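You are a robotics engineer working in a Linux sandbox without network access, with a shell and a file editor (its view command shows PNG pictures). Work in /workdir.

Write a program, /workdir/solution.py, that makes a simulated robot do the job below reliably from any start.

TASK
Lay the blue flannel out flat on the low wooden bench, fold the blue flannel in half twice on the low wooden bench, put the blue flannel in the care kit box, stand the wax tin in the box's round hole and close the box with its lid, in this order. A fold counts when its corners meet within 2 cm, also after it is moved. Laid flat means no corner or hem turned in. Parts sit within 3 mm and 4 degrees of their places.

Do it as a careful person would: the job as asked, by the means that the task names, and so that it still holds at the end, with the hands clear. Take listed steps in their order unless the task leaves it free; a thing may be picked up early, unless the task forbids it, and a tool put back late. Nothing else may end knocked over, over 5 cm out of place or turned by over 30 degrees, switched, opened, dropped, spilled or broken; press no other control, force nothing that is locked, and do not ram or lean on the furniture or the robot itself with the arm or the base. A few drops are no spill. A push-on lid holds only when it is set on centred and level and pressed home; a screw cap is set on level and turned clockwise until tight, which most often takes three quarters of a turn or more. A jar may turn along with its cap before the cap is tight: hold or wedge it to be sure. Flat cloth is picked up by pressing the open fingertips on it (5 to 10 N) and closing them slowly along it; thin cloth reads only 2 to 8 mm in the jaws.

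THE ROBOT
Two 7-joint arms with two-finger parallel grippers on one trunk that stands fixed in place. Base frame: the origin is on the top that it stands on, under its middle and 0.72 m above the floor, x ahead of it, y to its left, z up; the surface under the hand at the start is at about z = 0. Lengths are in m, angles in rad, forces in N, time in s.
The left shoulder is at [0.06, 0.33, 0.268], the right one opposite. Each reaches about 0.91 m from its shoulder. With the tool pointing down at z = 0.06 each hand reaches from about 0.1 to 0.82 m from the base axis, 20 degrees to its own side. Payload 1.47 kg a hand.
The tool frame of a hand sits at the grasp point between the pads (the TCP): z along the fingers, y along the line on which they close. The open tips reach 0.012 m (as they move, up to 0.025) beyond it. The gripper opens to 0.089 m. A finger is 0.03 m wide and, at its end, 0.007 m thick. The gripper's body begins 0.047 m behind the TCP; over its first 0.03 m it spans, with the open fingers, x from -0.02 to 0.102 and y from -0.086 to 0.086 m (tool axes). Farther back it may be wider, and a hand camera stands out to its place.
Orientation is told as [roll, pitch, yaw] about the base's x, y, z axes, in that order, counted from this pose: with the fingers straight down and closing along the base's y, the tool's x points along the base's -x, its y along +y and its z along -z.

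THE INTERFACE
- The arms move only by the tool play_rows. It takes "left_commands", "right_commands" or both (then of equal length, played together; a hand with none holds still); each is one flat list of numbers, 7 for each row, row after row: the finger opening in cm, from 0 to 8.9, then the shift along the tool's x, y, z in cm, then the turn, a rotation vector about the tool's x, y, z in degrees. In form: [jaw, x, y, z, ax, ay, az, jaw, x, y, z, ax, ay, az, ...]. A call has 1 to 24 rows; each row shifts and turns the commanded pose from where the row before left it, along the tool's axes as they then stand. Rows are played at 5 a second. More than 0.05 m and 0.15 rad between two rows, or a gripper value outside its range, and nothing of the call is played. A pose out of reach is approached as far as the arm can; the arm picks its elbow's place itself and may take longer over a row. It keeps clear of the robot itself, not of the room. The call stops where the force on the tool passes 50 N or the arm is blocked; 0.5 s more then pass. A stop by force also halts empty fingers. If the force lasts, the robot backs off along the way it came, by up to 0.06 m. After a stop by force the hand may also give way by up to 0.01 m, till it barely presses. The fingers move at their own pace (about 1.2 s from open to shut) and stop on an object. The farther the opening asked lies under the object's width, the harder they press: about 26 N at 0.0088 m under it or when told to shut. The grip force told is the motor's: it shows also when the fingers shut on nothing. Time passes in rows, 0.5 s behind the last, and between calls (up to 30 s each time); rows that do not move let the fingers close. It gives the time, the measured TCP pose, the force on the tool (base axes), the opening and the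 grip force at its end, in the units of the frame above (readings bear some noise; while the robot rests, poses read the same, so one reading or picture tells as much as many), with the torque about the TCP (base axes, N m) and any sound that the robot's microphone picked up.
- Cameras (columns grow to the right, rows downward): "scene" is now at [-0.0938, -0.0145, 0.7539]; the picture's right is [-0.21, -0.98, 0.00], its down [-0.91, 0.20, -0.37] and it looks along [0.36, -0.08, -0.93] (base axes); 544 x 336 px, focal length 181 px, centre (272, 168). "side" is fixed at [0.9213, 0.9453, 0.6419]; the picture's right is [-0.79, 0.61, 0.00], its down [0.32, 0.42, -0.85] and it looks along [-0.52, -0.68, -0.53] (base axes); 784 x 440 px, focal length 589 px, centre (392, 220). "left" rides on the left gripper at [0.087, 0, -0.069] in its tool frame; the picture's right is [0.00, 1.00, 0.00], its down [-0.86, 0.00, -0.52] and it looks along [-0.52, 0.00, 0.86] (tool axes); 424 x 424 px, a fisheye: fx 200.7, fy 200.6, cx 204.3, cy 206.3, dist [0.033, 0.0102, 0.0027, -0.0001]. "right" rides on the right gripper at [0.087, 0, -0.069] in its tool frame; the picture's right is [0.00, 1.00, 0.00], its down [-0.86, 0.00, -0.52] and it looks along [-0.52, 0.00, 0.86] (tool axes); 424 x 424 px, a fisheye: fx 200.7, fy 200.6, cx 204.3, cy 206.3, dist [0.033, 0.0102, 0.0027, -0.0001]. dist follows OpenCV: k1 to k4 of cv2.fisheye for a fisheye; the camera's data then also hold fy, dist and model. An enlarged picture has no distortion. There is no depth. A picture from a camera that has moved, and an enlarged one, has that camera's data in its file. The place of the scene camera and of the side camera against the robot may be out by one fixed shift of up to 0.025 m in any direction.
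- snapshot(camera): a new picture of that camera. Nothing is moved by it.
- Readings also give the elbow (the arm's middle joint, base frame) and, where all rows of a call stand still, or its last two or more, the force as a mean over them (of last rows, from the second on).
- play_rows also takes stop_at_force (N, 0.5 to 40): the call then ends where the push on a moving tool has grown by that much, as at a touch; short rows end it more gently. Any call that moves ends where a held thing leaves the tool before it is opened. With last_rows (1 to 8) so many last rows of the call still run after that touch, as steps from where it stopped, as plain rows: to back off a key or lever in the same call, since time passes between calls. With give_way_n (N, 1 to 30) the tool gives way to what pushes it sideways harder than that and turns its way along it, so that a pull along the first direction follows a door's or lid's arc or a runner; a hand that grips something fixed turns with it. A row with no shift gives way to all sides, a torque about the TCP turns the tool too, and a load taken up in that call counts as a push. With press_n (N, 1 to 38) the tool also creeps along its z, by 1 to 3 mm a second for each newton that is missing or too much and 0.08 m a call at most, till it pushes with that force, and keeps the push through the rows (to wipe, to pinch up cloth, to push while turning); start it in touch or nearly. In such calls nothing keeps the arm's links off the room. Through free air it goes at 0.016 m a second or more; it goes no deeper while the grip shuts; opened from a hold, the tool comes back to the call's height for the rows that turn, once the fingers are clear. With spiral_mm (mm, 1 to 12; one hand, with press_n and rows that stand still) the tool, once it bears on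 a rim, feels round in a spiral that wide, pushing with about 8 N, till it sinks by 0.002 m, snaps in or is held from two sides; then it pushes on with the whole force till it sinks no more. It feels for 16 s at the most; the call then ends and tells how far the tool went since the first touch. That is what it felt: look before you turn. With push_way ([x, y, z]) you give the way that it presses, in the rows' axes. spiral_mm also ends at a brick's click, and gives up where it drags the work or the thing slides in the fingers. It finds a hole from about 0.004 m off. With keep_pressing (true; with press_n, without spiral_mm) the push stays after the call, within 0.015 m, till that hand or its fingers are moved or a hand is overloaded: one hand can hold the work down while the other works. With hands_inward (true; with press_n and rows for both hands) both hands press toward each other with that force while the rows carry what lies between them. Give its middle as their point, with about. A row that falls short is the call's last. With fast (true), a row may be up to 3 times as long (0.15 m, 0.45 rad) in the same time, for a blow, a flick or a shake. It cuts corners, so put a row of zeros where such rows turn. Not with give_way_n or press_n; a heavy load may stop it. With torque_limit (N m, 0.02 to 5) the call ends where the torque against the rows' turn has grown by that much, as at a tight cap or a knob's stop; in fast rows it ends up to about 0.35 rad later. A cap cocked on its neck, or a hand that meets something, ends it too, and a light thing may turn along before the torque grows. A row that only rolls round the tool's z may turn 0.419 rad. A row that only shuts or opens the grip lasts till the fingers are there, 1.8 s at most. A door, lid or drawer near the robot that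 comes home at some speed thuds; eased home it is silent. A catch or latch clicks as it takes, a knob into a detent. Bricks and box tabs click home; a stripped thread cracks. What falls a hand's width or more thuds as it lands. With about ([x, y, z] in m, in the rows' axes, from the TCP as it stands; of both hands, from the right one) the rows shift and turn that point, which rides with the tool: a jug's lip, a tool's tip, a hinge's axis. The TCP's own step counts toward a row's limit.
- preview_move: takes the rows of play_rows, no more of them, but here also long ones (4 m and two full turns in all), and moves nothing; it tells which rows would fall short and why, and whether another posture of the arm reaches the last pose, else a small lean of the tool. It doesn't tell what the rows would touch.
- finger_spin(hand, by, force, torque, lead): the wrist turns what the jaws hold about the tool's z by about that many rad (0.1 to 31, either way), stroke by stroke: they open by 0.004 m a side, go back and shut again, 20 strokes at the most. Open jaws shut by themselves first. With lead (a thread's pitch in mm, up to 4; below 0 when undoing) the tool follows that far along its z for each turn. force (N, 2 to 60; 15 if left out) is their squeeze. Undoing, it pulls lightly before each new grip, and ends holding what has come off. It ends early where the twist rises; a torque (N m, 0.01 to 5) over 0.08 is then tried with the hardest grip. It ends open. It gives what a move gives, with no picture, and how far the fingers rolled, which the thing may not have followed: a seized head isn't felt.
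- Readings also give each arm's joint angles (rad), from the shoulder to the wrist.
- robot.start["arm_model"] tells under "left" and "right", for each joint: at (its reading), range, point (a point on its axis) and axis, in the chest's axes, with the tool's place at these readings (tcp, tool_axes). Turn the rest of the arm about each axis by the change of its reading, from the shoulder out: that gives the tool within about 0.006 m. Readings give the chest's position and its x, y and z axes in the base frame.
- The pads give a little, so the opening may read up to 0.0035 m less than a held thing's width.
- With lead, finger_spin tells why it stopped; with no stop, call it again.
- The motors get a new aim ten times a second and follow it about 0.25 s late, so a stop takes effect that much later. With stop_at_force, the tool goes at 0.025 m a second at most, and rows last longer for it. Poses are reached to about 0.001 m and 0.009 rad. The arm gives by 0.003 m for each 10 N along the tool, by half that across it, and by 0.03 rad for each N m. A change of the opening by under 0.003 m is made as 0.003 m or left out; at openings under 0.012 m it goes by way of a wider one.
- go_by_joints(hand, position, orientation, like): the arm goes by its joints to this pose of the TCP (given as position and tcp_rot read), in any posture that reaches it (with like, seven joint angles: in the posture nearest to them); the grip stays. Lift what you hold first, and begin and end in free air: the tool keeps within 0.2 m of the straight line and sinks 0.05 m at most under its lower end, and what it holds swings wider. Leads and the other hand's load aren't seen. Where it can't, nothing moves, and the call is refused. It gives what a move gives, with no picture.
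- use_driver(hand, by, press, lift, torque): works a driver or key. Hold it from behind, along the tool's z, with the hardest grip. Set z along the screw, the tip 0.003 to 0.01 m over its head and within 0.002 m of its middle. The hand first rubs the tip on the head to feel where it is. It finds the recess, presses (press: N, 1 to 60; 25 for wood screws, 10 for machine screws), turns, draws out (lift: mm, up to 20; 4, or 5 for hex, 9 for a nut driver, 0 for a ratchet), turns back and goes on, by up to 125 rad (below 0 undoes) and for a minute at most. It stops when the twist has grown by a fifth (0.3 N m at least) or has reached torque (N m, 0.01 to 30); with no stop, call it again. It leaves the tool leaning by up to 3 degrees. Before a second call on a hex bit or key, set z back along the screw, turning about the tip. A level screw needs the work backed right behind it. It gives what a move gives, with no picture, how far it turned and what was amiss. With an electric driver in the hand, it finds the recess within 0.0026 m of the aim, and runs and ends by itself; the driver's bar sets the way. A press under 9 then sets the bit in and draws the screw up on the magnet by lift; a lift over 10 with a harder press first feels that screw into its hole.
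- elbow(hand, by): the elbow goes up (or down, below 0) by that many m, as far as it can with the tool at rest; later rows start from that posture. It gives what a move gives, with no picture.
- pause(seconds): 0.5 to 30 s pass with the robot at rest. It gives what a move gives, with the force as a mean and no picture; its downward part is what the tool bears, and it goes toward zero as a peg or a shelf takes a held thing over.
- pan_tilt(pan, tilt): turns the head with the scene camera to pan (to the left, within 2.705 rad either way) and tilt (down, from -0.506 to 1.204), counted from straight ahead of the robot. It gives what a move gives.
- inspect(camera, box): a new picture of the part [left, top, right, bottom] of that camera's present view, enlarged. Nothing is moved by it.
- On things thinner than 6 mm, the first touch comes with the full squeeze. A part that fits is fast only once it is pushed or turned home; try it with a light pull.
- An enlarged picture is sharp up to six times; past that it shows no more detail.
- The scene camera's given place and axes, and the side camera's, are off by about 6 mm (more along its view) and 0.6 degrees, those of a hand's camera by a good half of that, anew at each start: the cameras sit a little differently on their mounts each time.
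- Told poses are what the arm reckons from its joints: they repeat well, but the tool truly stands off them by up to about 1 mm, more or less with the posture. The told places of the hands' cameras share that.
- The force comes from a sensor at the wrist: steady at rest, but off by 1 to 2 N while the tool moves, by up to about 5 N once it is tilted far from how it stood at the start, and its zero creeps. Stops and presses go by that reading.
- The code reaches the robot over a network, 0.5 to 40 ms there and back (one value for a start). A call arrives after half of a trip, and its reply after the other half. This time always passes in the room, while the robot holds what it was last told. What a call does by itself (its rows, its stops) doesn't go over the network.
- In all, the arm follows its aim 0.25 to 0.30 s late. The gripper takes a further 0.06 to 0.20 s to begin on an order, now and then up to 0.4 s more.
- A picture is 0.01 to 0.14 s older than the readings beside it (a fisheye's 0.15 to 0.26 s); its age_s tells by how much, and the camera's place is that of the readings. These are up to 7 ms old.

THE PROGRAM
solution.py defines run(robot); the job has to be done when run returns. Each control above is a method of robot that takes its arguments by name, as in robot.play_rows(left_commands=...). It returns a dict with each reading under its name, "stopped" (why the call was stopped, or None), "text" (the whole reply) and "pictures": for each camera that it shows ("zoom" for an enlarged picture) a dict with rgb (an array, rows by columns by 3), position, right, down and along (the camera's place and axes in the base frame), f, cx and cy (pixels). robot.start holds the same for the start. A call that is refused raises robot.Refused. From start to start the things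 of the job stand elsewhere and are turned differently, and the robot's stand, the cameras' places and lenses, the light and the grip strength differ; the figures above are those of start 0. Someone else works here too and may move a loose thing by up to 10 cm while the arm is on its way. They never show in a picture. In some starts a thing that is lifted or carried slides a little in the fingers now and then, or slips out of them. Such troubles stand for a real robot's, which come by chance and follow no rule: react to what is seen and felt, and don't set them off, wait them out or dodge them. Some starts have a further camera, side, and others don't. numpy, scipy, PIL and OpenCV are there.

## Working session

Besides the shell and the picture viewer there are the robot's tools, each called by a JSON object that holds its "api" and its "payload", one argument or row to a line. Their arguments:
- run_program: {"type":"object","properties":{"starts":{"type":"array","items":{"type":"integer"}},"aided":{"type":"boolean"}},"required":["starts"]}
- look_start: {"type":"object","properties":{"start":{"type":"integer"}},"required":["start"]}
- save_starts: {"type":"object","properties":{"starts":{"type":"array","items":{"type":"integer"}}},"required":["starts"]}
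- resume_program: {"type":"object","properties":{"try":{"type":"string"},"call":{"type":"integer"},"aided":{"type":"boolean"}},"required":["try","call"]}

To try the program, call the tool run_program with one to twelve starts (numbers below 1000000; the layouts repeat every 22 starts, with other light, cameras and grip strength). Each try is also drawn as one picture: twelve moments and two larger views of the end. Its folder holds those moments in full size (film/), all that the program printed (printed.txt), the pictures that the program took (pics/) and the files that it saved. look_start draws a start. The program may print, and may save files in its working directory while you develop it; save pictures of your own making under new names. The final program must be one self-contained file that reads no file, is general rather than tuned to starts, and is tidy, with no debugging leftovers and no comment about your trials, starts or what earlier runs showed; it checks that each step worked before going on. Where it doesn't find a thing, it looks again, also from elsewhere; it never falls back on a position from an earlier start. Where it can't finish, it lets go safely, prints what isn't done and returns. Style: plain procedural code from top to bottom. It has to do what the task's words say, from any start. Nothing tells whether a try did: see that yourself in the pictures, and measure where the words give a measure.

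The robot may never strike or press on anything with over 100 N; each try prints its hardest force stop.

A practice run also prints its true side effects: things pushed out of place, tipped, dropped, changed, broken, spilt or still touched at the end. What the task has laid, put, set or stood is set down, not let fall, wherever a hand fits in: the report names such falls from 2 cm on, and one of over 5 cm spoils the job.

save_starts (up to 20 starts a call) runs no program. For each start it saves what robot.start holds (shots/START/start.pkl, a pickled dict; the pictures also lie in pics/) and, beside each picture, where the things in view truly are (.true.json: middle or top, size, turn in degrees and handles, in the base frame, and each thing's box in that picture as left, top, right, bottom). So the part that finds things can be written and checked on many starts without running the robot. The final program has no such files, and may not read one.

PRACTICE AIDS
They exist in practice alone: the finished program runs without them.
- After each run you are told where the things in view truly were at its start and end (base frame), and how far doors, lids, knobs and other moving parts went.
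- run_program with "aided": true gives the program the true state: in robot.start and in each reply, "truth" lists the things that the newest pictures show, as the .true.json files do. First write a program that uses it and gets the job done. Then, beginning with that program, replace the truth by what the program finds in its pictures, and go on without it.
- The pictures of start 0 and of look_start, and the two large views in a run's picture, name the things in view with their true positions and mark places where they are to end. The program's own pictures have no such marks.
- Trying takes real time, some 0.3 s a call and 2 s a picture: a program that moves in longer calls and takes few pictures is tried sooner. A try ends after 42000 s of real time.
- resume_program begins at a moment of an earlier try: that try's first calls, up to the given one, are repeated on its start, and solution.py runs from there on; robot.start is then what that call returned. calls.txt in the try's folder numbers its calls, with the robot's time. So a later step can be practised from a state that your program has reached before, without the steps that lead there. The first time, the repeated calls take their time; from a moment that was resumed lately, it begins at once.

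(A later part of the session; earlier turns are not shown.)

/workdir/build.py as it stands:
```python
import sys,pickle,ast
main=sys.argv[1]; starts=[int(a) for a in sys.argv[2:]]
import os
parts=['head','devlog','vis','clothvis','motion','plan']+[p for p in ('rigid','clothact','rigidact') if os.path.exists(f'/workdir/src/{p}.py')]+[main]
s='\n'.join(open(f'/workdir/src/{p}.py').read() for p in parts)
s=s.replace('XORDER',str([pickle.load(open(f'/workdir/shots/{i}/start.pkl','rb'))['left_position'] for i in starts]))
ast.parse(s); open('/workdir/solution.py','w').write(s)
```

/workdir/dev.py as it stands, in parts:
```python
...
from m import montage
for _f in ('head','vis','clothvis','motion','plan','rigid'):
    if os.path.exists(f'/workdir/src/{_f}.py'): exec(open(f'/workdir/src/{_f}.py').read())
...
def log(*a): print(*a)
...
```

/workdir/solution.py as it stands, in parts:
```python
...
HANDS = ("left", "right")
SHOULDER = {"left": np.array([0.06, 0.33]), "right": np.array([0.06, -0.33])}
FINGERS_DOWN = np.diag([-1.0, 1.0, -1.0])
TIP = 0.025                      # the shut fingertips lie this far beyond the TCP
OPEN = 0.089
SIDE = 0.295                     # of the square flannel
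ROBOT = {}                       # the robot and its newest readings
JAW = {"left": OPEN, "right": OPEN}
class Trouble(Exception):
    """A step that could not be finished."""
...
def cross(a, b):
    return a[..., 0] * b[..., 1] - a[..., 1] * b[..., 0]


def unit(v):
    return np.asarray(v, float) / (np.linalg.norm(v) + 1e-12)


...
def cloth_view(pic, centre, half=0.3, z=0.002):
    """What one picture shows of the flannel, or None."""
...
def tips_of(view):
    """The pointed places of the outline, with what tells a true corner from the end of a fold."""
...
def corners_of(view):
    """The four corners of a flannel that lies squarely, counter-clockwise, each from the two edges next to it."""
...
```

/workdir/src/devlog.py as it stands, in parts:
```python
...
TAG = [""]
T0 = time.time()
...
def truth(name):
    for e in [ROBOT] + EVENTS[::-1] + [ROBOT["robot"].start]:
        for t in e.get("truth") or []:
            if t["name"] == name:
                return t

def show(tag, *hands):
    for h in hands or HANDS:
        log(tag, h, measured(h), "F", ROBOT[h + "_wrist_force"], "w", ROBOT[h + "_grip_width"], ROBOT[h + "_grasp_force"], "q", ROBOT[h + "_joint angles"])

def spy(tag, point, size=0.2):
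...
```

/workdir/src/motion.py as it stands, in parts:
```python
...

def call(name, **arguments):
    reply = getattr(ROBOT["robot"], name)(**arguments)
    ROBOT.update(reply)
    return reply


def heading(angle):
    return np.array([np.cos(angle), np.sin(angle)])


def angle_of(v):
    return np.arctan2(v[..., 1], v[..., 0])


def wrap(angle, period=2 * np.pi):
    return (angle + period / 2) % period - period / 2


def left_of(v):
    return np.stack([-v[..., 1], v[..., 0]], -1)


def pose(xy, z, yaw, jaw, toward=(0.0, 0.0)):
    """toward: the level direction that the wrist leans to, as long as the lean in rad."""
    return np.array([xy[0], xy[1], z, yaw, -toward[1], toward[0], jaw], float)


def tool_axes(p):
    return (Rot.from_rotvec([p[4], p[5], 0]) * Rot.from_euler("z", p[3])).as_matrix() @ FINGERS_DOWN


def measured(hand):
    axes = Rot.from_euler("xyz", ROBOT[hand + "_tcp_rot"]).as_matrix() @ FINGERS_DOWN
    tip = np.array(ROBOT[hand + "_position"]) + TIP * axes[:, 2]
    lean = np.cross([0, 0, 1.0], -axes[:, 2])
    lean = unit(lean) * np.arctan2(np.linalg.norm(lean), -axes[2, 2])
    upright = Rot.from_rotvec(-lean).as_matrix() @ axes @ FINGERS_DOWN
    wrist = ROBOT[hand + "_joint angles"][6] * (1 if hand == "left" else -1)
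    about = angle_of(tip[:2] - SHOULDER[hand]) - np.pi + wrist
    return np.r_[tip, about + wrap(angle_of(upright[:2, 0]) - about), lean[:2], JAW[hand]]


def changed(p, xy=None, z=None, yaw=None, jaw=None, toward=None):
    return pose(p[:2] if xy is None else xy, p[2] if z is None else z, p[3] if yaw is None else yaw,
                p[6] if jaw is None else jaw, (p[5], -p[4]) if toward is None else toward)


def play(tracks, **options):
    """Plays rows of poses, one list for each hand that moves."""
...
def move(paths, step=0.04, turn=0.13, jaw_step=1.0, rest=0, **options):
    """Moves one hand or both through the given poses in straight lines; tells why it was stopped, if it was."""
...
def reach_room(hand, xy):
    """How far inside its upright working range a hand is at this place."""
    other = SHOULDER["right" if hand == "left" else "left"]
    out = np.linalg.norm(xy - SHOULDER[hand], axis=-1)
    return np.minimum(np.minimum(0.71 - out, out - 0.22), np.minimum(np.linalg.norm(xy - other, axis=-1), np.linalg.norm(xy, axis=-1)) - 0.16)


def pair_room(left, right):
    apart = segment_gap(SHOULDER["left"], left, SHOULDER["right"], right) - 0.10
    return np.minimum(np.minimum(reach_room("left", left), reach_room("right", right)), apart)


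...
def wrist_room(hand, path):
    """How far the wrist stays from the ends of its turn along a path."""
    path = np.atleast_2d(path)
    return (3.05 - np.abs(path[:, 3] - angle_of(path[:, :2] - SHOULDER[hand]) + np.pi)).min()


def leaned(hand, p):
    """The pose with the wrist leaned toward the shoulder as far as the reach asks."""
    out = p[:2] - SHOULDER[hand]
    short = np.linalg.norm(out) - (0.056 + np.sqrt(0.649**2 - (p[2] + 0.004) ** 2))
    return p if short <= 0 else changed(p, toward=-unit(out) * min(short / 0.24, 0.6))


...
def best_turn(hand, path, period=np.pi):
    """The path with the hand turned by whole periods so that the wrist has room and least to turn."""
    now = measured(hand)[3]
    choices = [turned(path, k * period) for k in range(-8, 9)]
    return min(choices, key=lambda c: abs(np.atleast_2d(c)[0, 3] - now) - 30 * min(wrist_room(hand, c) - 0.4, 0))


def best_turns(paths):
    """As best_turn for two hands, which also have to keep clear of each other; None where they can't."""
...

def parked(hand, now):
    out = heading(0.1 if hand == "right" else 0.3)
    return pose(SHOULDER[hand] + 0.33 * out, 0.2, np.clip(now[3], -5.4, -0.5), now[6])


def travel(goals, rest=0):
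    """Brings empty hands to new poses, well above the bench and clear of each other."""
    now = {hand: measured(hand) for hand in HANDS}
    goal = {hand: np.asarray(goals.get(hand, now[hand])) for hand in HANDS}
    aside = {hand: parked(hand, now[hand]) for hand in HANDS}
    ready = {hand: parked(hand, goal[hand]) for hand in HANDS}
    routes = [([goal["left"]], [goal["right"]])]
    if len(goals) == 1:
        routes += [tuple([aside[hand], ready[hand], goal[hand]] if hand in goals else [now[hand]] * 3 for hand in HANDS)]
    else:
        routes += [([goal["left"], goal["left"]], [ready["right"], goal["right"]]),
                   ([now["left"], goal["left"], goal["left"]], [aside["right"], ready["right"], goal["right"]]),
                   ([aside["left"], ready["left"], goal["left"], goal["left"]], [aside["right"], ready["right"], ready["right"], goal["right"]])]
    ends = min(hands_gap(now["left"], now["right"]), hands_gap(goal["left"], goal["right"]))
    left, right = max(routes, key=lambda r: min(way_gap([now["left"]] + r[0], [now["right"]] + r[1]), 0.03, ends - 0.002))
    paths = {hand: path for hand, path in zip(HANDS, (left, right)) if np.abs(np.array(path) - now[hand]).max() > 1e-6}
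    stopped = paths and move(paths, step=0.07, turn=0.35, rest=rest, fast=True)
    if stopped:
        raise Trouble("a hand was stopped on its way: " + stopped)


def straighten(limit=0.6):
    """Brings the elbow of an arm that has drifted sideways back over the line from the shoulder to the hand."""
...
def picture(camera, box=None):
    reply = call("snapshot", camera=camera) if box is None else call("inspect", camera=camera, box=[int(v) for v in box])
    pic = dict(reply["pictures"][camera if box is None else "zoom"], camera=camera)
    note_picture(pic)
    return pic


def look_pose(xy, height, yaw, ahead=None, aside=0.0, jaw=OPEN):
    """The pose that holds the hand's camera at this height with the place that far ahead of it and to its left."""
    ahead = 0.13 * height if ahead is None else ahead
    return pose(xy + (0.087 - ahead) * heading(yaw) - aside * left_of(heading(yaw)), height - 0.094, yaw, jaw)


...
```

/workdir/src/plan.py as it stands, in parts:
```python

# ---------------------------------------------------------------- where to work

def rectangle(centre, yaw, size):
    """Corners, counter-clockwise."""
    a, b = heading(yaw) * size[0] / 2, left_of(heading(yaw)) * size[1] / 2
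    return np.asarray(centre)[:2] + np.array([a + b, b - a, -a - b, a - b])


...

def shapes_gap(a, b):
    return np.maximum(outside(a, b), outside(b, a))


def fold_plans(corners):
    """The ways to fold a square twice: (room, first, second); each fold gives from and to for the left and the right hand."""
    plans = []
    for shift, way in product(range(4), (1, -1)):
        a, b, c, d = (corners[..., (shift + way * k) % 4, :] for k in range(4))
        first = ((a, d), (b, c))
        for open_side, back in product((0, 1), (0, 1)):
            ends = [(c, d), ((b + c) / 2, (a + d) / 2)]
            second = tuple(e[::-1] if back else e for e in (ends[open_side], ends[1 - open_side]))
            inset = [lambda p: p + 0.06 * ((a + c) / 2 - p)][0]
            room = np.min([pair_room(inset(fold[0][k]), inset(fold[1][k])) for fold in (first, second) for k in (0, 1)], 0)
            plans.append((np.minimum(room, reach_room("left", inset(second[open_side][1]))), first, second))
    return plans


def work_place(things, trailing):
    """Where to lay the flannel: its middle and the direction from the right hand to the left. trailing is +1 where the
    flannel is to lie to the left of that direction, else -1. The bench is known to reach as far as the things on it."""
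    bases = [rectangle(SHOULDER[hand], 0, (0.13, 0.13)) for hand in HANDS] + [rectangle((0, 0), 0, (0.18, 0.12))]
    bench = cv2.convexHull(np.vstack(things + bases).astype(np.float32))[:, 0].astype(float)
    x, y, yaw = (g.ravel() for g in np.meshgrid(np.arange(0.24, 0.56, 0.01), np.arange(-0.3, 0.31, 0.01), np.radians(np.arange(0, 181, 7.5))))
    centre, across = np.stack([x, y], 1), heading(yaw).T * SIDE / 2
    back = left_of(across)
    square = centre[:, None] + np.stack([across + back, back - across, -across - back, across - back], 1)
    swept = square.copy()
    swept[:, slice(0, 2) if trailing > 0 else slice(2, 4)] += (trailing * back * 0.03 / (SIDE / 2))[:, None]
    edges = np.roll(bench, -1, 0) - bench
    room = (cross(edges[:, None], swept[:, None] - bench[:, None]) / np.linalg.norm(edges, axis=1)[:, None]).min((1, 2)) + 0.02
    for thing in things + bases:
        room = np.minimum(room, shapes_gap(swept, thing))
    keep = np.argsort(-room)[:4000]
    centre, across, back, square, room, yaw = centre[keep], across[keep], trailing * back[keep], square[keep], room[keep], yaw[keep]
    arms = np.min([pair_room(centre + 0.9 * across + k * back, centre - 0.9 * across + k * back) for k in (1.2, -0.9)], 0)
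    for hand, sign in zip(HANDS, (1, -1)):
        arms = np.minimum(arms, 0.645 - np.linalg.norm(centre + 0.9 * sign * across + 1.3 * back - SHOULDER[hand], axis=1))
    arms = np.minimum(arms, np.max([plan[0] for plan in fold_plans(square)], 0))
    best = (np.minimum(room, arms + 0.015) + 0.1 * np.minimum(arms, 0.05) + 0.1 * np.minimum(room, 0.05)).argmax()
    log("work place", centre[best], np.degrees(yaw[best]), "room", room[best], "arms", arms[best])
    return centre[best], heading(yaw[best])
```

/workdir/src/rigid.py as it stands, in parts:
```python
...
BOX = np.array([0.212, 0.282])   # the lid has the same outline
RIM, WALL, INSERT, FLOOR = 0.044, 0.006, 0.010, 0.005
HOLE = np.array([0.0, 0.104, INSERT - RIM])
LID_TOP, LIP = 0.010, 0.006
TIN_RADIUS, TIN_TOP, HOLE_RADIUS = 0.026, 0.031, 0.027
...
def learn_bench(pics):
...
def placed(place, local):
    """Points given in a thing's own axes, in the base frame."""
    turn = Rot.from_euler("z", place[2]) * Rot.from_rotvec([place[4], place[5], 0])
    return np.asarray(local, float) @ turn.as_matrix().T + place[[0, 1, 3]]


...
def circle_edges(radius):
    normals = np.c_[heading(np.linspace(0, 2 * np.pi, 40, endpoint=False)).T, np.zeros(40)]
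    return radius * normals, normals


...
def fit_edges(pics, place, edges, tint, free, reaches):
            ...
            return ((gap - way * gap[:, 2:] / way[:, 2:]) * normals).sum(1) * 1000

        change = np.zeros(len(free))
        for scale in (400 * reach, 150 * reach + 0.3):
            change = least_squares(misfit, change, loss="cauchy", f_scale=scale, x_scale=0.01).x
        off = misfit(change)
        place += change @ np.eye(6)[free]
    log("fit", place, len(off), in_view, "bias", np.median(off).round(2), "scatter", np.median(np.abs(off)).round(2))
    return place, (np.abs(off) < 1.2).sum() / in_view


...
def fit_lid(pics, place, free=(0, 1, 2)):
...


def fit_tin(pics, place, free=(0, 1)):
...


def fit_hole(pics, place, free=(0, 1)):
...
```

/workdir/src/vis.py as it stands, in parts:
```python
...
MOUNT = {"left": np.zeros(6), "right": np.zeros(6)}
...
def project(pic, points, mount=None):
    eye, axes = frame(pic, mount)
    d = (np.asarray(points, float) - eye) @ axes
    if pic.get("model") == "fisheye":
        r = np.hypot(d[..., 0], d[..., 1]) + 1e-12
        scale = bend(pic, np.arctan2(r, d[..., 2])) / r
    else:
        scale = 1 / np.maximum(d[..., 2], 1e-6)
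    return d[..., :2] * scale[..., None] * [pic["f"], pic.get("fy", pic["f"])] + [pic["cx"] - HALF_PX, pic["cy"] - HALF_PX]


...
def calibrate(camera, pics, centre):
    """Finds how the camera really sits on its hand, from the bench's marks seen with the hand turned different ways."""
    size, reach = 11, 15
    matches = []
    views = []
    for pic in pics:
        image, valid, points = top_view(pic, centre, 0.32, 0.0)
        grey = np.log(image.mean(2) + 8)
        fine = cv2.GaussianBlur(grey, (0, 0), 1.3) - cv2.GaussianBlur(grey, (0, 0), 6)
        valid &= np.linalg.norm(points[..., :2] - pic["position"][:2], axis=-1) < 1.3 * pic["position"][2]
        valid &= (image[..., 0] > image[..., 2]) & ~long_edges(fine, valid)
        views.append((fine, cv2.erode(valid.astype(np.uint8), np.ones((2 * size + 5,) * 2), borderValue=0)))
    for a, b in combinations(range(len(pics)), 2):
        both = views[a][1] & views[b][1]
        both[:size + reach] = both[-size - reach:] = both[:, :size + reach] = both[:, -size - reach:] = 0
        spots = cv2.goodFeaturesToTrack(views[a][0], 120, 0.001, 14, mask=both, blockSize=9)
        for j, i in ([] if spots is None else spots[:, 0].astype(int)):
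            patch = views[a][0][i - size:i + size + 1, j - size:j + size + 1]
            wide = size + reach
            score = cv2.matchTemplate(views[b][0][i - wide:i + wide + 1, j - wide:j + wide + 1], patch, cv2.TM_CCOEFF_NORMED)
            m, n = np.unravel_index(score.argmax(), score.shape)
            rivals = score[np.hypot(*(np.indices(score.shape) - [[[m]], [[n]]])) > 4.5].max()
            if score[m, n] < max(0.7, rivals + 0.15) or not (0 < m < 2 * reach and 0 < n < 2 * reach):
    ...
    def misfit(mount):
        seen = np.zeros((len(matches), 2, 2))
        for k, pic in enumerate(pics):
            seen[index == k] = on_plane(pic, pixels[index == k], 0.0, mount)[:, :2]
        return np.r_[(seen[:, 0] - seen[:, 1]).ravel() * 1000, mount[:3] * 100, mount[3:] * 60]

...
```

```bash
cd /workdir; cp -r src /tmp/src_e5; python3 - <<'E'
import re
s=open('src/motion.py').read()
a=s.index('def measured(hand)'); b=s.index('def changed(')
s=s[:a]+'''def pose_of(tip, axes, about, jaw):
    """The pose of fingertips with these tool axes, its yaw within half a turn of about."""
    lean = np.cross([0, 0, 1.0], -axes[:, 2])
    lean = unit(lean) * np.arctan2(np.linalg.norm(lean), -axes[2, 2])
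    upright = Rot.from_rotvec(-lean).as_matrix() @ axes @ FINGERS_DOWN
    return np.r_[tip, about + wrap(angle_of(upright[:2, 0]) - about), lean[:2], jaw]


def measured(hand):
    axes = Rot.from_euler("xyz", ROBOT[hand + "_tcp_rot"]).as_matrix() @ FINGERS_DOWN
    tip = np.array(ROBOT[hand + "_position"]) + TIP * axes[:, 2]
    wrist = ROBOT[hand + "_joint angles"][6] * (1 if hand == "left" else -1)
    return pose_of(tip, axes, angle_of(tip[:2] - SHOULDER[hand]) - np.pi + wrist, JAW[hand])


def width(hand):
    return ROBOT[hand + "_grip_width"]


'''+s[b:]
a=s.index('def parked('); b=s.index('def travel(')
s=s[:a]+'''def within_turn(hand, xy, yaw):
    toward = angle_of(xy - SHOULDER[hand])
    return np.clip(yaw, toward - 5.6, toward - 0.65)


def parked(hand, now):
    xy = SHOULDER[hand] + 0.33 * heading(-0.6 if hand == "right" else 0.45)
    return pose(xy, 0.2, within_turn(hand, xy, now[3]), now[6])


'''+s[b:]
s=s.replace('''    paths = {hand: path for hand, path in zip(HANDS, (left, right)) if np.abs(np.array(path) - now[hand]).max() > 1e-6}''','''    paths = {hand: path for hand, path in zip(HANDS, (left, right)) if (np.abs(np.array(path) - now[hand]) > STILL).any()}''')
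s=s.replace('''def call(name''','''STILL = np.array([0.002, 0.002, 0.002, 0.02, 0.02, 0.02, 0.001])


def call(name''')
a=s.index('def look_pose(')
s=s[:a]+'''def enlarged(pic, points):
    """A new, enlarged picture of the part of a camera's present view that holds these points."""
    uv = project(pic, points)
    size = np.clip(np.ptp(uv, axis=0).max(), 72, 420)
    corner = np.clip((uv.min(0) + uv.max(0) - size) / 2, 0, 423 - size)
    return picture(pic["camera"], [*corner, *(corner.astype(int) + int(size))])


def look_pose(xy, height, yaw, ahead=None, aside=0.0, jaw=OPEN):
    """The pose that holds the hand's camera at this height with the place that far ahead of it and to its left."""
    ahead = 0.13 * height if ahead is None else ahead
    return pose(xy + (0.087 - ahead) * heading(yaw) - aside * left_of(heading(yaw)), height - 0.094, yaw, jaw)


def look_down(xy, height, yaw=None, **offsets):
    """A picture from the left hand above a place, with the right hand out of the way."""
    xy = np.asarray(xy, float)[:2]
    yaw = within_turn("left", xy, measured("left")[3] if yaw is None else yaw)
    jaw = JAW["left"] and OPEN
    travel({"left": leaned("left", look_pose(xy, height, yaw, jaw=jaw, **offsets)), "right": parked("right", measured("right"))}, rest=2)
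    return picture("left")
'''
s=s.replace("out - 0.22)","out - 0.25)")
open('src/motion.py','w').write(s)

s=open('src/vis.py').read()
s=s.replace('''    if pic.get("model") == "fisheye":
        ok &= (np.hypot(u - pic["cx"], v - pic["cy"]) < 212) & (v < pic["cy"] + 22)''','''    if pic.get("model") == "fisheye":
        ok &= (np.hypot(u - pic["cx"], v - pic["cy"]) < 212) & (v < pic["cy"] + 22)''')
s=s.replace('''    """Finds how the camera really sits on its hand, from the bench's marks seen with the hand turned different ways."""''','''    """Finds how a camera really sits on its hand, from the bench's marks as several pictures show them."""''')
s=s.replace('''        both = views[a][1] & views[b][1]
''','''        both = views[a][1] & views[b][1] & (camera in (pics[a]["camera"], pics[b]["camera"]))
''')
s=s.replace('''pixels[index == k], 0.0, mount)''','''pixels[index == k], 0.0, mount if pic["camera"] == camera else None)''')
open('src/vis.py','w').write(s)

s=open('src/plan.py').read()
a=s.index('def fold_plans'); b=s.index('def work_place')
s=s[:a]+'''def things():
    """The outlines of all that stands on the bench but the flannel."""
    return [rectangle(AT["box"], AT["box"][2], BOX), rectangle(AT["lid"], AT["lid"][2], BOX), rectangle(AT["tin"], 0, (2 * TIN_RADIUS,) * 2),
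            rectangle((0, 0), 0, (0.18, 0.12))] + [rectangle(SHOULDER[hand], 0, (0.13, 0.13)) for hand in HANDS]


def clearance(shapes):
    """How far convex shapes stay from the things on the bench, and inside the part of it that those things mark out."""
    bench = cv2.convexHull(np.vstack(things()).astype(np.float32))[:, 0].astype(float)
    return np.min([0.02 + inside(bench, shapes)] + [shapes_gap(shapes, thing) for thing in things()], 0)


def finger_room(p):
    """The gap between the fingers of a hand that stands on the bench and the things on it."""
    return min(shapes_gap(rectangle(p, p[3], (0.03, p[6] + 0.02)), thing) for thing in things())


def work_place(trailing):
    """Where to lay the flannel: its middle and the direction from the right hand to the left. trailing is +1 where the
    flannel is to lie to the left of that direction, else -1."""
    x, y, yaw = (g.ravel() for g in np.meshgrid(np.arange(0.24, 0.56, 0.01), np.arange(-0.3, 0.31, 0.01), np.radians(np.arange(0, 181, 7.5))))
    centre, across = np.stack([x, y], 1), heading(yaw).T * SIDE / 2
    ahead = left_of(across)
    front, rear = (1.2, 1.0) if trailing > 0 else (1.0, 1.2)
    room = clearance(centre[:, None] + np.stack([across + front * ahead, front * ahead - across, -across - rear * ahead, across - rear * ahead], 1))
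    back = trailing * ahead
    arms = np.min([pair_room(centre + 0.9 * across + k * back, centre - 0.9 * across + k * back) for k in (1.2, -0.9)], 0)
    for hand, sign in zip(HANDS, (1, -1)):
        arms = np.minimum(arms, 0.645 - np.linalg.norm(centre + 0.9 * sign * across + 1.3 * back - SHOULDER[hand], axis=1))
    best = (np.minimum(room, arms + 0.015) + 0.1 * np.minimum(arms, 0.05) + 0.1 * np.minimum(room, 0.05)).argmax()
    log("work place", centre[best], np.degrees(yaw[best]), "room", room[best], "arms", arms[best])
    return centre[best], heading(yaw[best])
'''
s=s.replace('''def shapes_gap''','''def inside(shape, other):
    """How far all points of other lie within a convex, counter-clockwise shape."""
    edges = np.roll(shape, -1, 0) - shape
    return (cross(edges[:, None], other[..., None, :, :] - shape[:, None]) / np.linalg.norm(edges, axis=1)[:, None]).min((-2, -1))


def shapes_gap''')
s=s.replace("# ---------------------------------------------------------------- where to work\n","""# ---------------------------------------------------------------- where to work

AT = {}                          # where the things were last seen

""")
open('src/plan.py','w').write(s)
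E
cat > src/find.py <<'E'

# ---------------------------------------------------------------- looking for things

SWEEPS = ([(0.69, 0.27), (0.47, 0.05), (0.25, -0.17)], [(0.3, 0.45), (0.55, -0.05), (0.22, 0.02)])
MIDDLE = np.array([0.45, 0.05])
FINDERS = {"box": (rough_box, fit_box, 0.33), "lid": (rough_lid, fit_lid, 0.3), "tin": (rough_tin, fit_tin, 0.22)}


def sweep(k):
    """Pictures of the whole bench, from high up."""
    TAG[0] = "sweep"
    return [look_down(xy, 0.42, -2.4, ahead=0.04) for xy in SWEEPS[k % 2]]


def search(name, pics=None):
    """The rough place of a thing, wherever on the bench it is."""
    for k in range(4):
        pics = pics or sweep(k)
        if name == "flannel":
            views = [view for view in (cloth_view(pic, pic["position"], 0.45) for pic in pics) if view]
            place = max(views, key=lambda view: view["area"] * (1 + view["whole"]))["centre"] if views else None
        else:
            place = FINDERS[name][0](pics, MIDDLE, 0.55)
        if place is not None:
            return place
        pics = None
    raise Trouble("the %s is nowhere to be seen" % name)


def locate(name, yaw=None, **offsets):
    """Measures the box, the lid or the tin from right above it; returns that picture."""
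    rough, fit, height = FINDERS[name]
    for _ in range(5):
        TAG[0] = name
        pic = look_down(AT[name], height, yaw, **offsets)
        place = rough([pic], AT[name], 0.3)
        if place is None:
            AT[name] = search(name)
            continue
        place, share = fit([pic], place)
        moved, AT[name] = np.linalg.norm(place[:2] - AT[name][:2]), place
        check(name, place, share)
        if moved < 0.03 and share > 0.5:
            return pic
    raise Trouble("could not measure the " + name)


def see_flannel(height, tag="flannel"):
    """A view of the whole flannel from above."""
    straighten()
    for _ in range(5):
        TAG[0] = tag
        view = cloth_view(look_down(AT["flannel"], height), AT["flannel"])
        if view is None:
            AT["flannel"] = search("flannel")
            continue
        AT["flannel"] = (view["outline"].min(0) + view["outline"].max(0)) / 2
        if view["whole"]:
            return view
        height = min(height + 0.05, 0.45)
    raise Trouble("could not see the whole flannel")


def circle_flannel(outline):
    """Plain and enlarged pictures of the flannel from four sides."""
    centre, radius = cv2.minEnclosingCircle(outline.astype(np.float32))
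    centre, height = np.array(centre), np.clip(2 * radius + 0.05, 0.28, 0.4)
    toward = angle_of(centre - SHOULDER["left"])
    turns = toward - 1.0 - 0.95 * np.arange(4)
    around = np.c_[outline + 0.02 * (outline - centre) / radius, np.zeros(len(outline))]
    plain, close = [], []
    for yaw, ahead, aside, higher in zip(turns, (0.07, 0.04, 0.03, 0.08), (0.06, -0.06, 0.06, -0.06), (0.04, 0, 0, 0.04)):
        TAG[0] = "survey"
        plain.append(look_down(centre, height + higher, yaw, ahead=ahead, aside=aside))
        TAG[0] = "close"
        close.append(enlarged(plain[-1], around))
    return plain, close


def survey():
    """Finds all four things and how the left camera sits. Returns the enlarged pictures of the flannel."""
    straighten(0.2)
    pics = sweep(0)
    learn_bench(pics)
    AT["flannel"] = search("flannel", pics)
    plain, close = circle_flannel(see_flannel(0.33, "heap")["outline"])
    if not calibrate("left", plain + pics, AT["flannel"]):
        raise Trouble("could not find how the camera sits")
    ROBOT["bench pictures"] = plain
    for name in FINDERS:
        AT[name] = FINDERS[name][1](pics + plain, search(name, pics))[0]
        check(name, AT[name], 1)
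    return close
E
cat > src/clothact.py <<'E'

# ---------------------------------------------------------------- handling the flannel

def must(stopped):
    if stopped:
        raise Trouble(stopped)


def holds(hand):
    return width(hand) > 0.0008


def come_down(grips):
    """From above onto the flannel, ready to stop at anything hard."""
    must(move({hand: changed(g, z=0.05) for hand, g in grips.items()}))
    must(move(grips, step=0.01, stop_at_force=12))


def pinch(grips, press=7):
    """Presses the open fingertips on the cloth and shuts them along it."""
    come_down(grips)
    play({hand: [g] * 3 + list(np.linspace(g, changed(g, jaw=0), 5)[1:]) for hand, g in grips.items()}, press_n=press)
    for _ in range(2):
        if min(ROBOT[hand + "_grasp_force"] for hand in grips) < 15:
            call("pause", seconds=0.6)
    for hand in grips:
        show("pinched", hand)
    STAT.append("/".join("%s%.1f" % (hand[0], width(hand) * 1000) for hand in grips))


def let_go(hands, opening=0.035, way=(0.0, 0.0), press=0):
    """Opens the fingers and draws the hands up. With a press, the opening fingers flatten what they held."""
    ends = {hand: changed(measured(hand), jaw=opening) for hand in hands}
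    if press:
        play({hand: [measured(hand)] * 3 + list(np.linspace(measured(hand), p, 4)[1:]) for hand, p in ends.items()}, press_n=press)
    else:
        move(ends, rest=1)
    move({hand: [changed(p, xy=p[:2] + 0.5 * np.asarray(way), z=max(p[2], 0.035)), leaned(hand, changed(p, xy=p[:2] + way, z=0.1, toward=(0, 0)))]
          for hand, p in ends.items()}, step=[0.015, 0.04])


def corner_grip(tip, yaw, opening, inset):
    """The grip across a corner's diagonal, or along its hem if that is known, with the hand turned about this way."""
    if "hem" in tip:
        inward = left_of(tip["hem"]) * np.sign(cross(tip["hem"], tip["inward"]))
        point, along = tip["point"] + 0.013 * tip["hem"] + (inset + V["hem"]) * inward, tip["hem"]
    else:
        point, along = tip["point"] + inset * tip["inward"], tip["inward"]
    return pose(point, 0.007, yaw + wrap(angle_of(along) - yaw, np.pi), opening)


def see_tip(hand, tip):
    """Looks at a corner again, with the camera of the hand that is to take it."""
    TAG[0] = "again"
    travel({hand: best_turn(hand, look_pose(tip["point"], 0.22, measured(hand)[3], ahead=0.05, jaw=0.04), 2 * np.pi)}, rest=2)
    pic = picture(hand)
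    if not MOUNT[hand].any():
        calibrate(hand, ROBOT["bench pictures"] + [pic], tip["point"])
    TAG[0] = "tip"
    view = cloth_view(enlarged(pic, np.c_[rectangle(tip["point"], 0, (0.12, 0.12)), [0] * 4]), tip["point"], 0.1)
    found = tips_of(view) if view else []
    c = np.array(truth("blue flannel")["own_corners"][tip["k"]])
    near = min(found, key=lambda t: np.linalg.norm(t["point"] - c[:2])) if found else None
    log("again", hand, "was", tip["point"], "true", c, near)
    return dict(tip, point=c[:2], inward=near["inward"] if near and np.linalg.norm(near["point"] - c[:2]) < 0.015 else tip["inward"])


def take_corner(hand, tip, yaw, look_first):
    for k, (opening, inset) in enumerate(((0.04, 0.016), (0.05, 0.02), (0.06, 0.026))):
        if k or look_first:
            tip = see_tip(hand, tip)
        grip = corner_grip(tip, yaw, opening, inset)
        travel({hand: changed(grip, z=0.1)})
        pinch({hand: grip})
        if 0.0018 < width(hand) < 0.008:
            return
        let_go([hand], opening, press=3)
    raise Trouble("the %s hand caught no corner" % hand)


def spread_plan(tips, body, first):
    """The paths of both hands from two neighbouring corners till the flannel lies at the work place; None if there are none."""
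    left, right = (tips[hand]["point"] for hand in HANDS)
    across, apart = unit(left - right), np.linalg.norm(left - right)
    trailing = 1 if cross(across, body - (left + right) / 2) > 0 else -1
    centre, along = work_place(trailing)
    back = trailing * left_of(along)
    line = centre - back * (SIDE / 2 - 0.012)
    start = line + back * (SIDE + 0.03)
    paths = {}
    for hand, sign in zip(HANDS, (1, -1)):
        grip = corner_grip(tips[hand], 0, 0.04, 0.016)
        yaw = angle_of(tips[hand].get("hem", tips[hand]["inward"]))
        grip = changed(grip, yaw=yaw)
        splay = 0 if "hem" in tips[hand] else np.pi / 4
        end_yaw = yaw + wrap(angle_of(-sign * across) - yaw) + wrap(angle_of(along) - angle_of(across)) - sign * trailing * splay
        held = changed(grip, xy=grip[:2] + max(0.24 - apart, 0) * sign * across * (hand == first), z=0.06, jaw=0)
        taking = [grip, held, held] if hand == first else [changed(grip, z=0.6), changed(grip, z=0.1), grip]
        paths[hand] = taking + [changed(held, xy=held[:2] - sign * across * 0.01, z=0.12), pose(start + sign * along * 0.11, SIDE + 0.015, end_yaw, 0),
                                pose(line + sign * along * 0.125, 0.01, end_yaw, 0)]
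    paths = best_turns(paths)
    return paths and {"paths": paths, "centre": centre, "along": along, "back": back, "start": start, "line": line}


def pull_taut(tops, middle, along):
    """Moves the hands apart till the hem between them pulls; returns half their distance."""
    pulls = []
    for half in np.arange(0.114, 0.15, 0.004):
        move({hand: leaned(hand, changed(tops[hand], xy=middle + sign * along * half)) for hand, sign in zip(HANDS, (1, -1))})
        pulls.append((np.array(ROBOT["right_wrist_force"]) - ROBOT["left_wrist_force"])[:2] @ along / 2)
        if pulls[-1] > V["taut"] or not all(map(holds, HANDS)):
            break
    log("span", 2 * half, np.round(pulls, 2))
    STAT.append("span%.0f" % (2000 * half))
    return half - 0.002 * (pulls[-1] > 2)


def spread(tips, first, plan):
    """Takes the flannel by two corners, pulls its hem straight and lays it out."""
    paths, along, back = plan["paths"], plan["along"], plan["back"]
    second = HANDS[first == "left"]
    travel({first: changed(paths[first][0], z=0.1), second: parked(second, paths[second][1])})
    take_corner(first, tips[first], paths[first][0][3], False)
    pulled = np.linalg.norm((paths[first][1] - paths[first][0])[:2]) > 0.001
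    if pulled:
        must(move({first: [changed(measured(first), z=0.03), paths[first][1]]}, step=0.02))
    take_corner(second, tips[second], paths[second][1][3], pulled)
    ends = {hand: measured(hand) for hand in HANDS}
    middle = (ends["left"][:2] + ends["right"][:2]) / 2
    apart = np.linalg.norm(ends["left"][:2] - ends["right"][:2])
    must(move({hand: changed(p, xy=middle + (p[:2] - middle) * min(apart - 0.015, 0.24) / apart, z=0.12) for hand, p in ends.items()}, step=0.025))
    if not all(map(holds, HANDS)):
        raise Trouble("a corner slipped out of the fingers")
    tops = {hand: paths[hand][4] for hand in HANDS}
    move({hand: leaned(hand, top) for hand, top in tops.items()})
    half = pull_taut(tops, plan["start"], along)
    spy("taut", np.r_[plan["start"], 0.2], 0.32)
    down = {hand: [leaned(hand, changed(tops[hand], xy=plan["line"] + back * behind + sign * along * half, z=z))
                   for behind, z in ((SIDE - 0.02, SIDE - 0.02), (0.035, 0.02), (0, 0.007))] for hand, sign in zip(HANDS, (1, -1))}
    if move(down, step=0.03):
        must(move({hand: path[-1] for hand, path in down.items()}, step=0.03))
    let_go(HANDS, 0.04, -0.01 * back, press=3)
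    AT["flannel"] = AT["work"] = plan["centre"]


def draw_out(tip, anchor):
    """Drags the flannel by one corner over the free bench, till all of it is clear of the anchor."""
    grip = corner_grip(tip, angle_of(tip["inward"]), 0.04, 0.016)
    ends = anchor + 0.37 * heading(np.radians(np.arange(0, 360, 5))).T
    room = np.minimum(clearance(ends[:, None] + rectangle((0, 0), 0, (0.14, 0.14))), reach_room("left", ends))
    end = ends[(np.minimum(room, 0.03) - 0.05 * np.linalg.norm(ends - grip[:2], axis=1)).argmax()]
    way = unit(end - anchor)
    yaw = grip[3] + wrap(angle_of(-way) - grip[3])
    path = best_turn("left", [grip, changed(grip, z=0.05, jaw=0), pose(end, 0.04, yaw, 0), pose(end - 0.01 * way, 0.008, yaw, 0)])
    log("draw out", path, room.max())
    travel({"left": changed(path[0], z=0.1), "right": parked("right", measured("right"))})
    take_corner("left", tip, path[0][3], False)
    must(move({"left": path[1:]}, step=0.025))
    let_go(["left"], 0.04, 0.01 * way, press=3)
    AT["flannel"] = end - 0.15 * way


def smooth(corners, pair):
    """Strokes two corners outward under the shut fingertips."""
    pair = max((pair, pair[::-1]), key=lambda p: pair_room(corners[p[0]], corners[p[1]]))
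    paths = {}
    for hand, k in zip(HANDS, pair):
        out = unit(corners[k] - corners.mean(0))
        strokes = [pose(corners[k] + s * out, 0.007, angle_of(out) + np.pi / 2, 0) for s in np.arange(-0.014, 0.014, 0.003)]
        strokes = [p for p in strokes if finger_room(p) > 0.002]
        if strokes:
            paths[hand] = [strokes[0], strokes[-1]]
    paths = best_turns(paths) if len(paths) == 2 else {hand: best_turn(hand, path) for hand, path in paths.items()}
    if paths:
        travel({hand: changed(paths[hand][0], z=0.08) if hand in paths else parked(hand, measured(hand)) for hand in HANDS})
        come_down({hand: path[0] for hand, path in paths.items()})
        play({hand: [path[0]] * 4 + list(np.linspace(path[0], path[1], 6)[1:]) for hand, path in paths.items()}, press_n=4)
        move({hand: changed(measured(hand), z=0.1) for hand in paths})


def laying(p, way, hang, floor=0.0):
    """The path on which hanging cloth is laid out along way, trailing behind the fingers, to end at the pose p."""
    steps = ((hang + 0.085, hang + 0.03), (hang - 0.005, hang - 0.015), (0.03, 0.02), (0.0, 0.009))
    return [changed(p, xy=p[:2] - behind * way, z=z + floor, jaw=0) for behind, z in steps]


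def fold(points, way, opening, middle, tag):
    """Pinches the flannel on the line of the fold, lifts it till both halves hang, and lays them down together around middle."""
    shift = middle + way * (SIDE / 4 - 0.005) - np.mean(list(points.values()), 0)
    paths = {}
    for hand, point in points.items():
        grip = pose(point, 0.007, angle_of(way) + np.pi / 2, opening)
        down = laying(changed(grip, xy=point + shift), way, V["hang"])
        paths[hand] = [grip, changed(grip, z=down[0][2], jaw=0)] + down
    paths = best_turns(paths) if len(paths) == 2 else {hand: best_turn(hand, path) for hand, path in paths.items()}
    travel({hand: changed(paths[hand][0], z=0.1) if hand in paths else parked(hand, measured(hand)) for hand in HANDS})
    pinch({hand: path[0] for hand, path in paths.items()})
    if not all(map(holds, paths)):
        raise Trouble("the fingers caught nothing")
    must(move({hand: path[1:3] for hand, path in paths.items()}, step=0.025, rest=2))
    spy(tag + " top", np.mean([path[2][:3] for path in paths.values()], 0) - [0, 0, 0.08], 0.2)
    must(move({hand: path[3:] for hand, path in paths.items()}, step=0.02))
    spy(tag + " landed", np.r_[middle, 0.01], 0.18)
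    let_go(paths, 0.03, 0.015 * way)
    AT["flannel"] = middle


def fold_first(corners):
    mids = (corners + np.roll(corners, -1, 0)) / 2
    options = []
    for k, sign in product(range(4), (1, -1)):
        along = unit(mids[k] - mids[k - 2])
        way = sign * left_of(along)
        room = min(pair_room(*(middle + np.outer((0.135, -0.135), along))) for middle in (mids.mean(0), AT["work"] - 0.15 * way, AT["work"] + 0.07 * way))
        options.append((room, k, sign))
    _, k, sign = max(options)
    along = unit(mids[k] - mids[k - 2])
    way = sign * left_of(along)
    fold({"left": mids[k] - 0.012 * along, "right": mids[k - 2] + 0.012 * along}, way, 0.045, AT["work"], "f1")
    return way


def fold_second(corners):
    sides = np.roll(corners, -1, 0) - corners
    k = np.linalg.norm(sides, axis=1).argmax()
    along = unit(sides[k] - sides[k - 2])
    way = max((along, -along), key=lambda way: min(reach_room("left", AT["work"] + s * way) for s in (-0.15, 0.09)))
    fold({"left": corners.mean(0)}, way, V["open2"], AT["work"], "f2")
    return way


def into_box(corners, way):
    """Takes the folded flannel by the middle of its last crease, which lies toward way, and lays it on the felt."""
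    mids = (corners + np.roll(corners, -1, 0)) / 2
    crease = mids[(mids @ way).argmax()]
    inward = unit(corners.mean(0) - crease)
    grip = pose(crease + 0.019 * inward, 0.009, angle_of(inward) + np.pi / 2, 0.05)
    forward = -left_of(heading(AT["box"][2]))
    end = AT["box"][:2] + forward * (0.035 + V["end"])
    options = []
    for turn in wrap(angle_of(-forward) - angle_of(inward)) + 2 * np.pi * np.arange(-1, 2):
        down = laying(changed(grip, xy=end, yaw=grip[3] + turn), forward, V["hang"] - 0.01, INSERT - 0.002)
        up = [changed(grip, z=0.03, jaw=0), changed(grip, xy=grip[:2] + 0.08 * inward, z=0.13, jaw=0), changed(grip, xy=grip[:2] + 0.08 * inward, z=0.21, jaw=0)]
        path = best_turn("left", [leaned("left", p) for p in [grip] + up + [changed(down[0], z=0.21)] + down])
        options.append((30 * min(wrist_room("left", path), 0.3) - abs(turn), turn, path))
    path = max(options)[2]
    travel({"left": changed(path[0], z=0.1), "right": parked("right", measured("right"))})
    pinch({"left": path[0]})
    if not holds("left"):
        raise Trouble("the fingers caught nothing")
    must(move({"left": path[1:6]}, step=[0.02, 0.02, 0.03, 0.03, 0.02], turn=0.12, rest=2))
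    spy("over box", path[5][:3] - [0, 0, 0.07], 0.22)
    must(move({"left": path[6:]}, step=0.02))
    spy("in box", np.r_[end - 0.05 * forward, 0.03], 0.18)
    let_go(["left"], 0.035, press=V["boxpress"])
    AT["flannel"] = end - 0.05 * forward
E
cat > src/rigidact.py <<'E'

# ---------------------------------------------------------------- handling the tin and the lid

def grasp(grip, least, most):
    """Comes down on a thing, shuts the left hand on it and checks its width."""
    must(move({"left": changed(grip, z=grip[2] + 0.028)}))
    must(move({"left": grip}, step=0.01, stop_at_force=8))
    move({"left": changed(grip, jaw=0)}, rest=2)
    show("grasped", "left")
    if not least < width("left") < most:
        raise Trouble("the fingers missed")


def seat(goal, spiral, tag):
    """Lowers what the left hand holds to the goal, and feels for the way in if it meets an edge."""
    must(move({"left": changed(goal, z=goal[2] + 0.012)}, step=0.02, rest=1))
    move({"left": changed(goal, z=goal[2] - 0.004)}, step=0.002, stop_at_force=4)
    show(tag + " touch %.4f" % (measured("left")[2] - goal[2]), "left")
    STAT.append("%s touch%.1f" % (tag, 1000 * (measured("left")[2] - goal[2])))
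    if measured("left")[2] > goal[2] + 0.002:
        play({"left": [measured("left")] * 3}, press_n=8, spiral_mm=spiral)
        log(ROBOT["text"].split("\n")[-3:])
        show(tag + " spiral", "left")
        STAT.append("spiral%.1f" % (1000 * (measured("left")[2] - goal[2])))


def release(opening):
    p = changed(measured("left"), jaw=opening)
    move({"left": p}, rest=2)
    move({"left": leaned("left", changed(p, z=p[2] + 0.07, toward=(0, 0)))}, step=0.02)


def ring(place, radius):
    return placed(place, circle_edges(radius)[0])


def see_hole(pic):
    centre = placed(AT["box"], HOLE)
    hole = np.r_[centre[:2], 0, centre[2], 0, 0]
    TAG[0] = "hole"
    hole, share = fit_hole([enlarged(pic, ring(hole, 0.042))], hole)
    log("hole", hole, share, "from box", centre)
    return hole


def stand_tin():
    toward_mast = angle_of(-AT["tin"][:2])
    yaw = best_turn("left", pose(AT["tin"], 0.1, toward_mast, OPEN), 2 * np.pi)[3]
    pic = locate("tin", yaw, ahead=0.08)
    TAG[0] = "tin close"
    AT["tin"], share = fit_tin([enlarged(pic, ring(AT["tin"], 0.045))], AT["tin"])
    check("tin", AT["tin"], share)
    grip = pose(AT["tin"], 0.013, yaw, 0.078)
    must(move({"left": changed(grip, z=0.07)}))
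    grasp(grip, 0.046, 0.056)
    must(move({"left": changed(measured("left"), z=0.15)}, step=0.03))
    TAG[0] = "tin held"
    picture("left")
    yaw = best_turn("left", pose(AT["box"], 0.1, AT["box"][2] + np.pi / 2, 0), 2 * np.pi)[3]
    locate("box", yaw)
    hole = see_hole(look_down(placed(AT["box"], HOLE), 0.2, yaw, ahead=0.0))
    goal = pose(hole, grip[2] + FLOOR, yaw, 0)
    must(move({"left": changed(goal, z=0.09)}, rest=2))
    TAG[0] = "tin over"
    picture("left")
    seat(goal, 5, "tin")
    release(0.07)
    pic = look_down(hole, 0.2, yaw, ahead=0.0)
    TAG[0] = "tin stood"
    tin, share = fit_tin([enlarged(pic, ring(hole, 0.045))], np.r_[hole[:2], 0, TIN_TOP + FLOOR, 0, 0])
    check("tin", tin, share)
    STAT.append("tin off %.1f" % (1000 * np.linalg.norm(tin[:2] - hole[:2])))


def lid_turns():
    """The hand's yaws at the lid and at the box, with the lid's short side along the hand's x."""
    options = []
    for k, m in product(range(-4, 3), range(-4, 3)):
        path = [pose(AT["lid"], 0.1, AT["lid"][2] + k * np.pi, 0), pose(AT["box"], 0.1, AT["box"][2] + m * np.pi, 0)]
        options.append((10 * min(wrist_room("left", path), 0.9) - abs(path[1][3] - path[0][3]), path[0][3], path[1][3]))
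    return max(options)[1:]


def close_box():
    locate("box", lid_turns()[1])
    locate("lid", lid_turns()[0])
    yaw, end_yaw = lid_turns()
    grip = pose(AT["lid"], LID_TOP + 0.005, yaw, 0.06)
    travel({"left": changed(grip, z=0.11)}, rest=2)
    TAG[0] = "lid close"
    lid, share = fit_lid([picture("left")], AT["lid"])
    check("lid", lid, share)
    grip = changed(grip, xy=lid)
    grasp(grip, 0.012, 0.028)
    rest = lid[3]
    away = unit(lid[:2] - SHOULDER["right"]) * 0.04
    must(move({"left": [changed(grip, z=0.06, jaw=0), changed(grip, xy=lid[:2] + away, z=0.13, jaw=0)]}, step=0.02))
    over = leaned("left", pose(AT["box"], 0.13, end_yaw, 0))
    must(move({"left": changed(over, xy=over[:2] + 0.17 * heading(end_yaw), z=0.28, toward=(0, 0))}, step=0.03, turn=0.1, rest=2) if V["strip"] else None)
    if V["strip"]:
        TAG[0] = "strip"
        picture("left")
    must(move({"left": changed(over, z=0.1, toward=(0, 0))}, step=0.03, turn=0.1, rest=2))
    hand = measured("left")
    TAG[0] = "lid held"
    held, share = fit_lid([picture("left")], np.r_[hand[:2], lid[2] + hand[3] - yaw, hand[2] - grip[2] + rest, 0, 0], range(6))
    log("held", held, share, "hand", hand)
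    check("lid", held, share)
    held_axes = (placed(held, np.eye(3)) - placed(held, [0, 0, 0])).T
    turn = Rot.from_euler("z", held[2] + wrap(AT["box"][2] - held[2], np.pi)).as_matrix() @ held_axes.T
    tip = np.r_[AT["box"][:2], RIM + LID_TOP - LIP] + turn @ (hand[:3] - placed(held, [0, 0, 0]))
    goal = pose_of(tip, turn @ tool_axes(hand), hand[3], 0)
    log("goal", goal)
    seat(goal, 5, "lid")
    release(0.05)
    pic = look_down(AT["box"], 0.33, end_yaw)
    TAG[0] = "lid on"
    lid, share = fit_lid([pic], np.r_[AT["box"][:3], RIM + LID_TOP - LIP, 0, 0], range(6))
    check("lid", lid, share)
    STAT.append("lid off %.1f z%.1f" % (1000 * np.linalg.norm(lid[:2] - AT["box"][:2]), 1000 * lid[3]))
E
cat >> src/devlog.py <<'E'

STAT = []
V = {}

def check(name, place, share):
    t = truth({"box": "care kit box", "lid": "maple box lid", "tin": "red wax tin"}[name])
    if t:
        log("check", name, TAG[0], "share %.2f" % share, "err mm", ((place[:2] - t["centre"][:2]) * 1000).round(1), "deg", np.degrees(wrap(place[2] - np.radians(t["yaw"]), np.pi)).round(1) * (name != "tin"),
            "z", place[3].round(4), place[4:], "true", t["centre"], t["tilt"])

def cloth_stat(tag, view=None):
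    t = truth("blue flannel")
    if t:
        oc = np.array(t["own_corners"])
        d = np.sort(np.linalg.norm(oc[:, None] - oc[None], axis=-1)[np.triu_indices(4, 1)])
        log(tag, "true", t["own_corners"], t["lies_open"], t["top_z"])
        STAT.append("%s%s o%.2f z%.0f\n" % (tag, (d * 1000).round().astype(int), t["lies_open"], t["top_z"] * 1000))
        return d, t["lies_open"]
E
cat > src/e6.py <<'E'

ORDER = XORDER

def free_hands():
    for hand in HANDS:
        if JAW[hand] == 0 and holds(hand):
            move({hand: changed(measured(hand), z=0.008)}, step=0.02, stop_at_force=6)
    let_go(HANDS, 0.07)

def true_pair(view, used, hem):
    t = truth("blue flannel")
    found = tips_of(view)
    tips = []
    for k in range(4):
        c = np.array(t["own_corners"][k])
        near = min(found, key=lambda tip: np.linalg.norm(tip["point"] - c[:2]))
        off = np.linalg.norm(near["point"] - c[:2])
        cost = off * 100 * (off > 0.006) + max(abs(near["angle"] - 88) - 10, 0) / 15 + near["creased"] * 10 + 0.3 * (k in used)
        tips.append({"k": k, "cost": cost, "point": c[:2], "inward": near["inward"] if off < 0.015 else unit(view["centre"] - c[:2])})
    log("costs", [round(t["cost"], 2) for t in tips])
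    pairs = [(tips[k], tips[(k + d) % 4]) for k in range(4) for d in (1, -1)]
    pairs = [(2, 3)] if not used else [(a["k"], b["k"]) for a, b in sorted(pairs, key=lambda p: p[0]["cost"] + p[1]["cost"] - 3 * pair_room(p[0]["point"], p[1]["point"])) if pair_room(a["point"], b["point"]) > -0.01]
    for a, b in pairs:
        pair = {"left": dict(tips[a]), "right": dict(tips[b])}
        d = tips[b]["point"] - tips[a]["point"]
        if hem and np.linalg.norm(d) > 0.265:
            pair["left"]["hem"], pair["right"]["hem"] = unit(d), -unit(d)
        if used and min(finger_room(corner_grip(t, 0, 0.04, 0.016)) for t in pair.values()) < 0.002:
            continue
        first = "left" if not used or tips[a]["cost"] < tips[b]["cost"] else "right"
        plan = spread_plan(pair, view["centre"], first)
        if plan:
            STAT.append("pair%d%d%s" % (a, b, "h" * ("hem" in pair["left"])))
            return pair, first, plan
    raise Trouble("no pair")

def cloth_part(k):
    view = see_flannel(0.33, "heap")
    gaps = np.array([shapes_gap(p[None] + rectangle((0, 0), 0, (0.001, 0.001)), things()[1]) for p in view["outline"][::3]])
    log("gap to lid", gaps.min())
    if gaps.min() < 0.012:
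        STAT.append("draw")
        draw_out(true_pair(view, [], False)[0]["left"], view["outline"][::3][gaps.argmin()])
        locate("lid")
        view = see_flannel(0.39, "drawn")
        circle_flannel(view["outline"])
    used, good = [], 0
    for attempt in range(4):
        try:
            tips, first, plan = true_pair(view, used, attempt > 0)
            used = [tips[h]["k"] for h in HANDS]
            spread(tips, first, plan)
        except Trouble as e:
            STAT.append(str(e)[:60])
            free_hands()
        view = see_flannel(0.39, "flat")
        d, o = cloth_stat("flat")
        if attempt == 0 and V["twice"]:
            continue
        if d[0] > 0.24 and o > 0.85:
            c = corners_of(view)
            for pair in ((0, 2), (1, 3)) if V["diag"] else max([((0, 1), (2, 3)), ((1, 2), (3, 0))], key=lambda ps: min(max(pair_room(c[a], c[b]), pair_room(c[b], c[a])) for a, b in ps)):
                smooth(c, pair)
            view = see_flannel(0.39, "smooth")
            d, o = cloth_stat("smooth")
            if d[0] > 0.275:
                break
    else:
        raise Trouble("not flat")
    fold_first(corners_of(view))
    view = see_flannel(0.37, "fold1"); cloth_stat("fold1")
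    way = fold_second(corners_of(view))
    locate("box")
    view = see_flannel(0.25, "fold2"); cloth_stat("fold2")
    into_box(corners_of(view), way)
    see_flannel(0.27, "boxed"); cloth_stat("boxed")

def run(robot):
    ROBOT.update(robot.start, robot=robot)
    k = int(np.argmin(np.linalg.norm(np.array(ORDER) - robot.start["left_position"], axis=1)))
    V.update(hem=(0.0, 0.006, -0.004)[k % 3], taut=(0.7, 1.5)[k // 2 % 2], twice=k % 2 == 0, diag=k // 3 % 2, hang=0.136, open2=(0.05, 0.06)[k % 2], end=0.05, boxpress=(0, 3)[k // 2 % 2], strip=k % 2)
    log(k, V); print(k, *V.values())
    for part in (survey, lambda: cloth_part(k), stand_tin, close_box):
        try:
            part()
        except Trouble as e:
            STAT.append(str(e)[:100]); log(traceback.format_exc())
            free_hands()
        except Exception:
            log(traceback.format_exc()); STAT.append(traceback.format_exc()[-120:])
            free_hands()
    print(*STAT, "real", round(time.time() - T0))
E
sed -i "s/parts=.*/parts=['head','devlog','vis','clothvis','motion','rigid','plan','find','clothact','rigidact',main]/" build.py
sed -i "s/for _f in ('head','vis','clothvis','motion','plan','rigid')/for _f in ('head','vis','clothvis','motion','rigid','plan')/" dev.py
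sed -i "s/return place, (np.abs(off) < 1.2).sum()/return place, (np.abs(off) < 2).sum()/" src/rigid.py
python3 build.py e6 6 9 14 15 16 17 18 19 20 21 0 7; wc -l solution.py
```

```text
1411 solution.py
```

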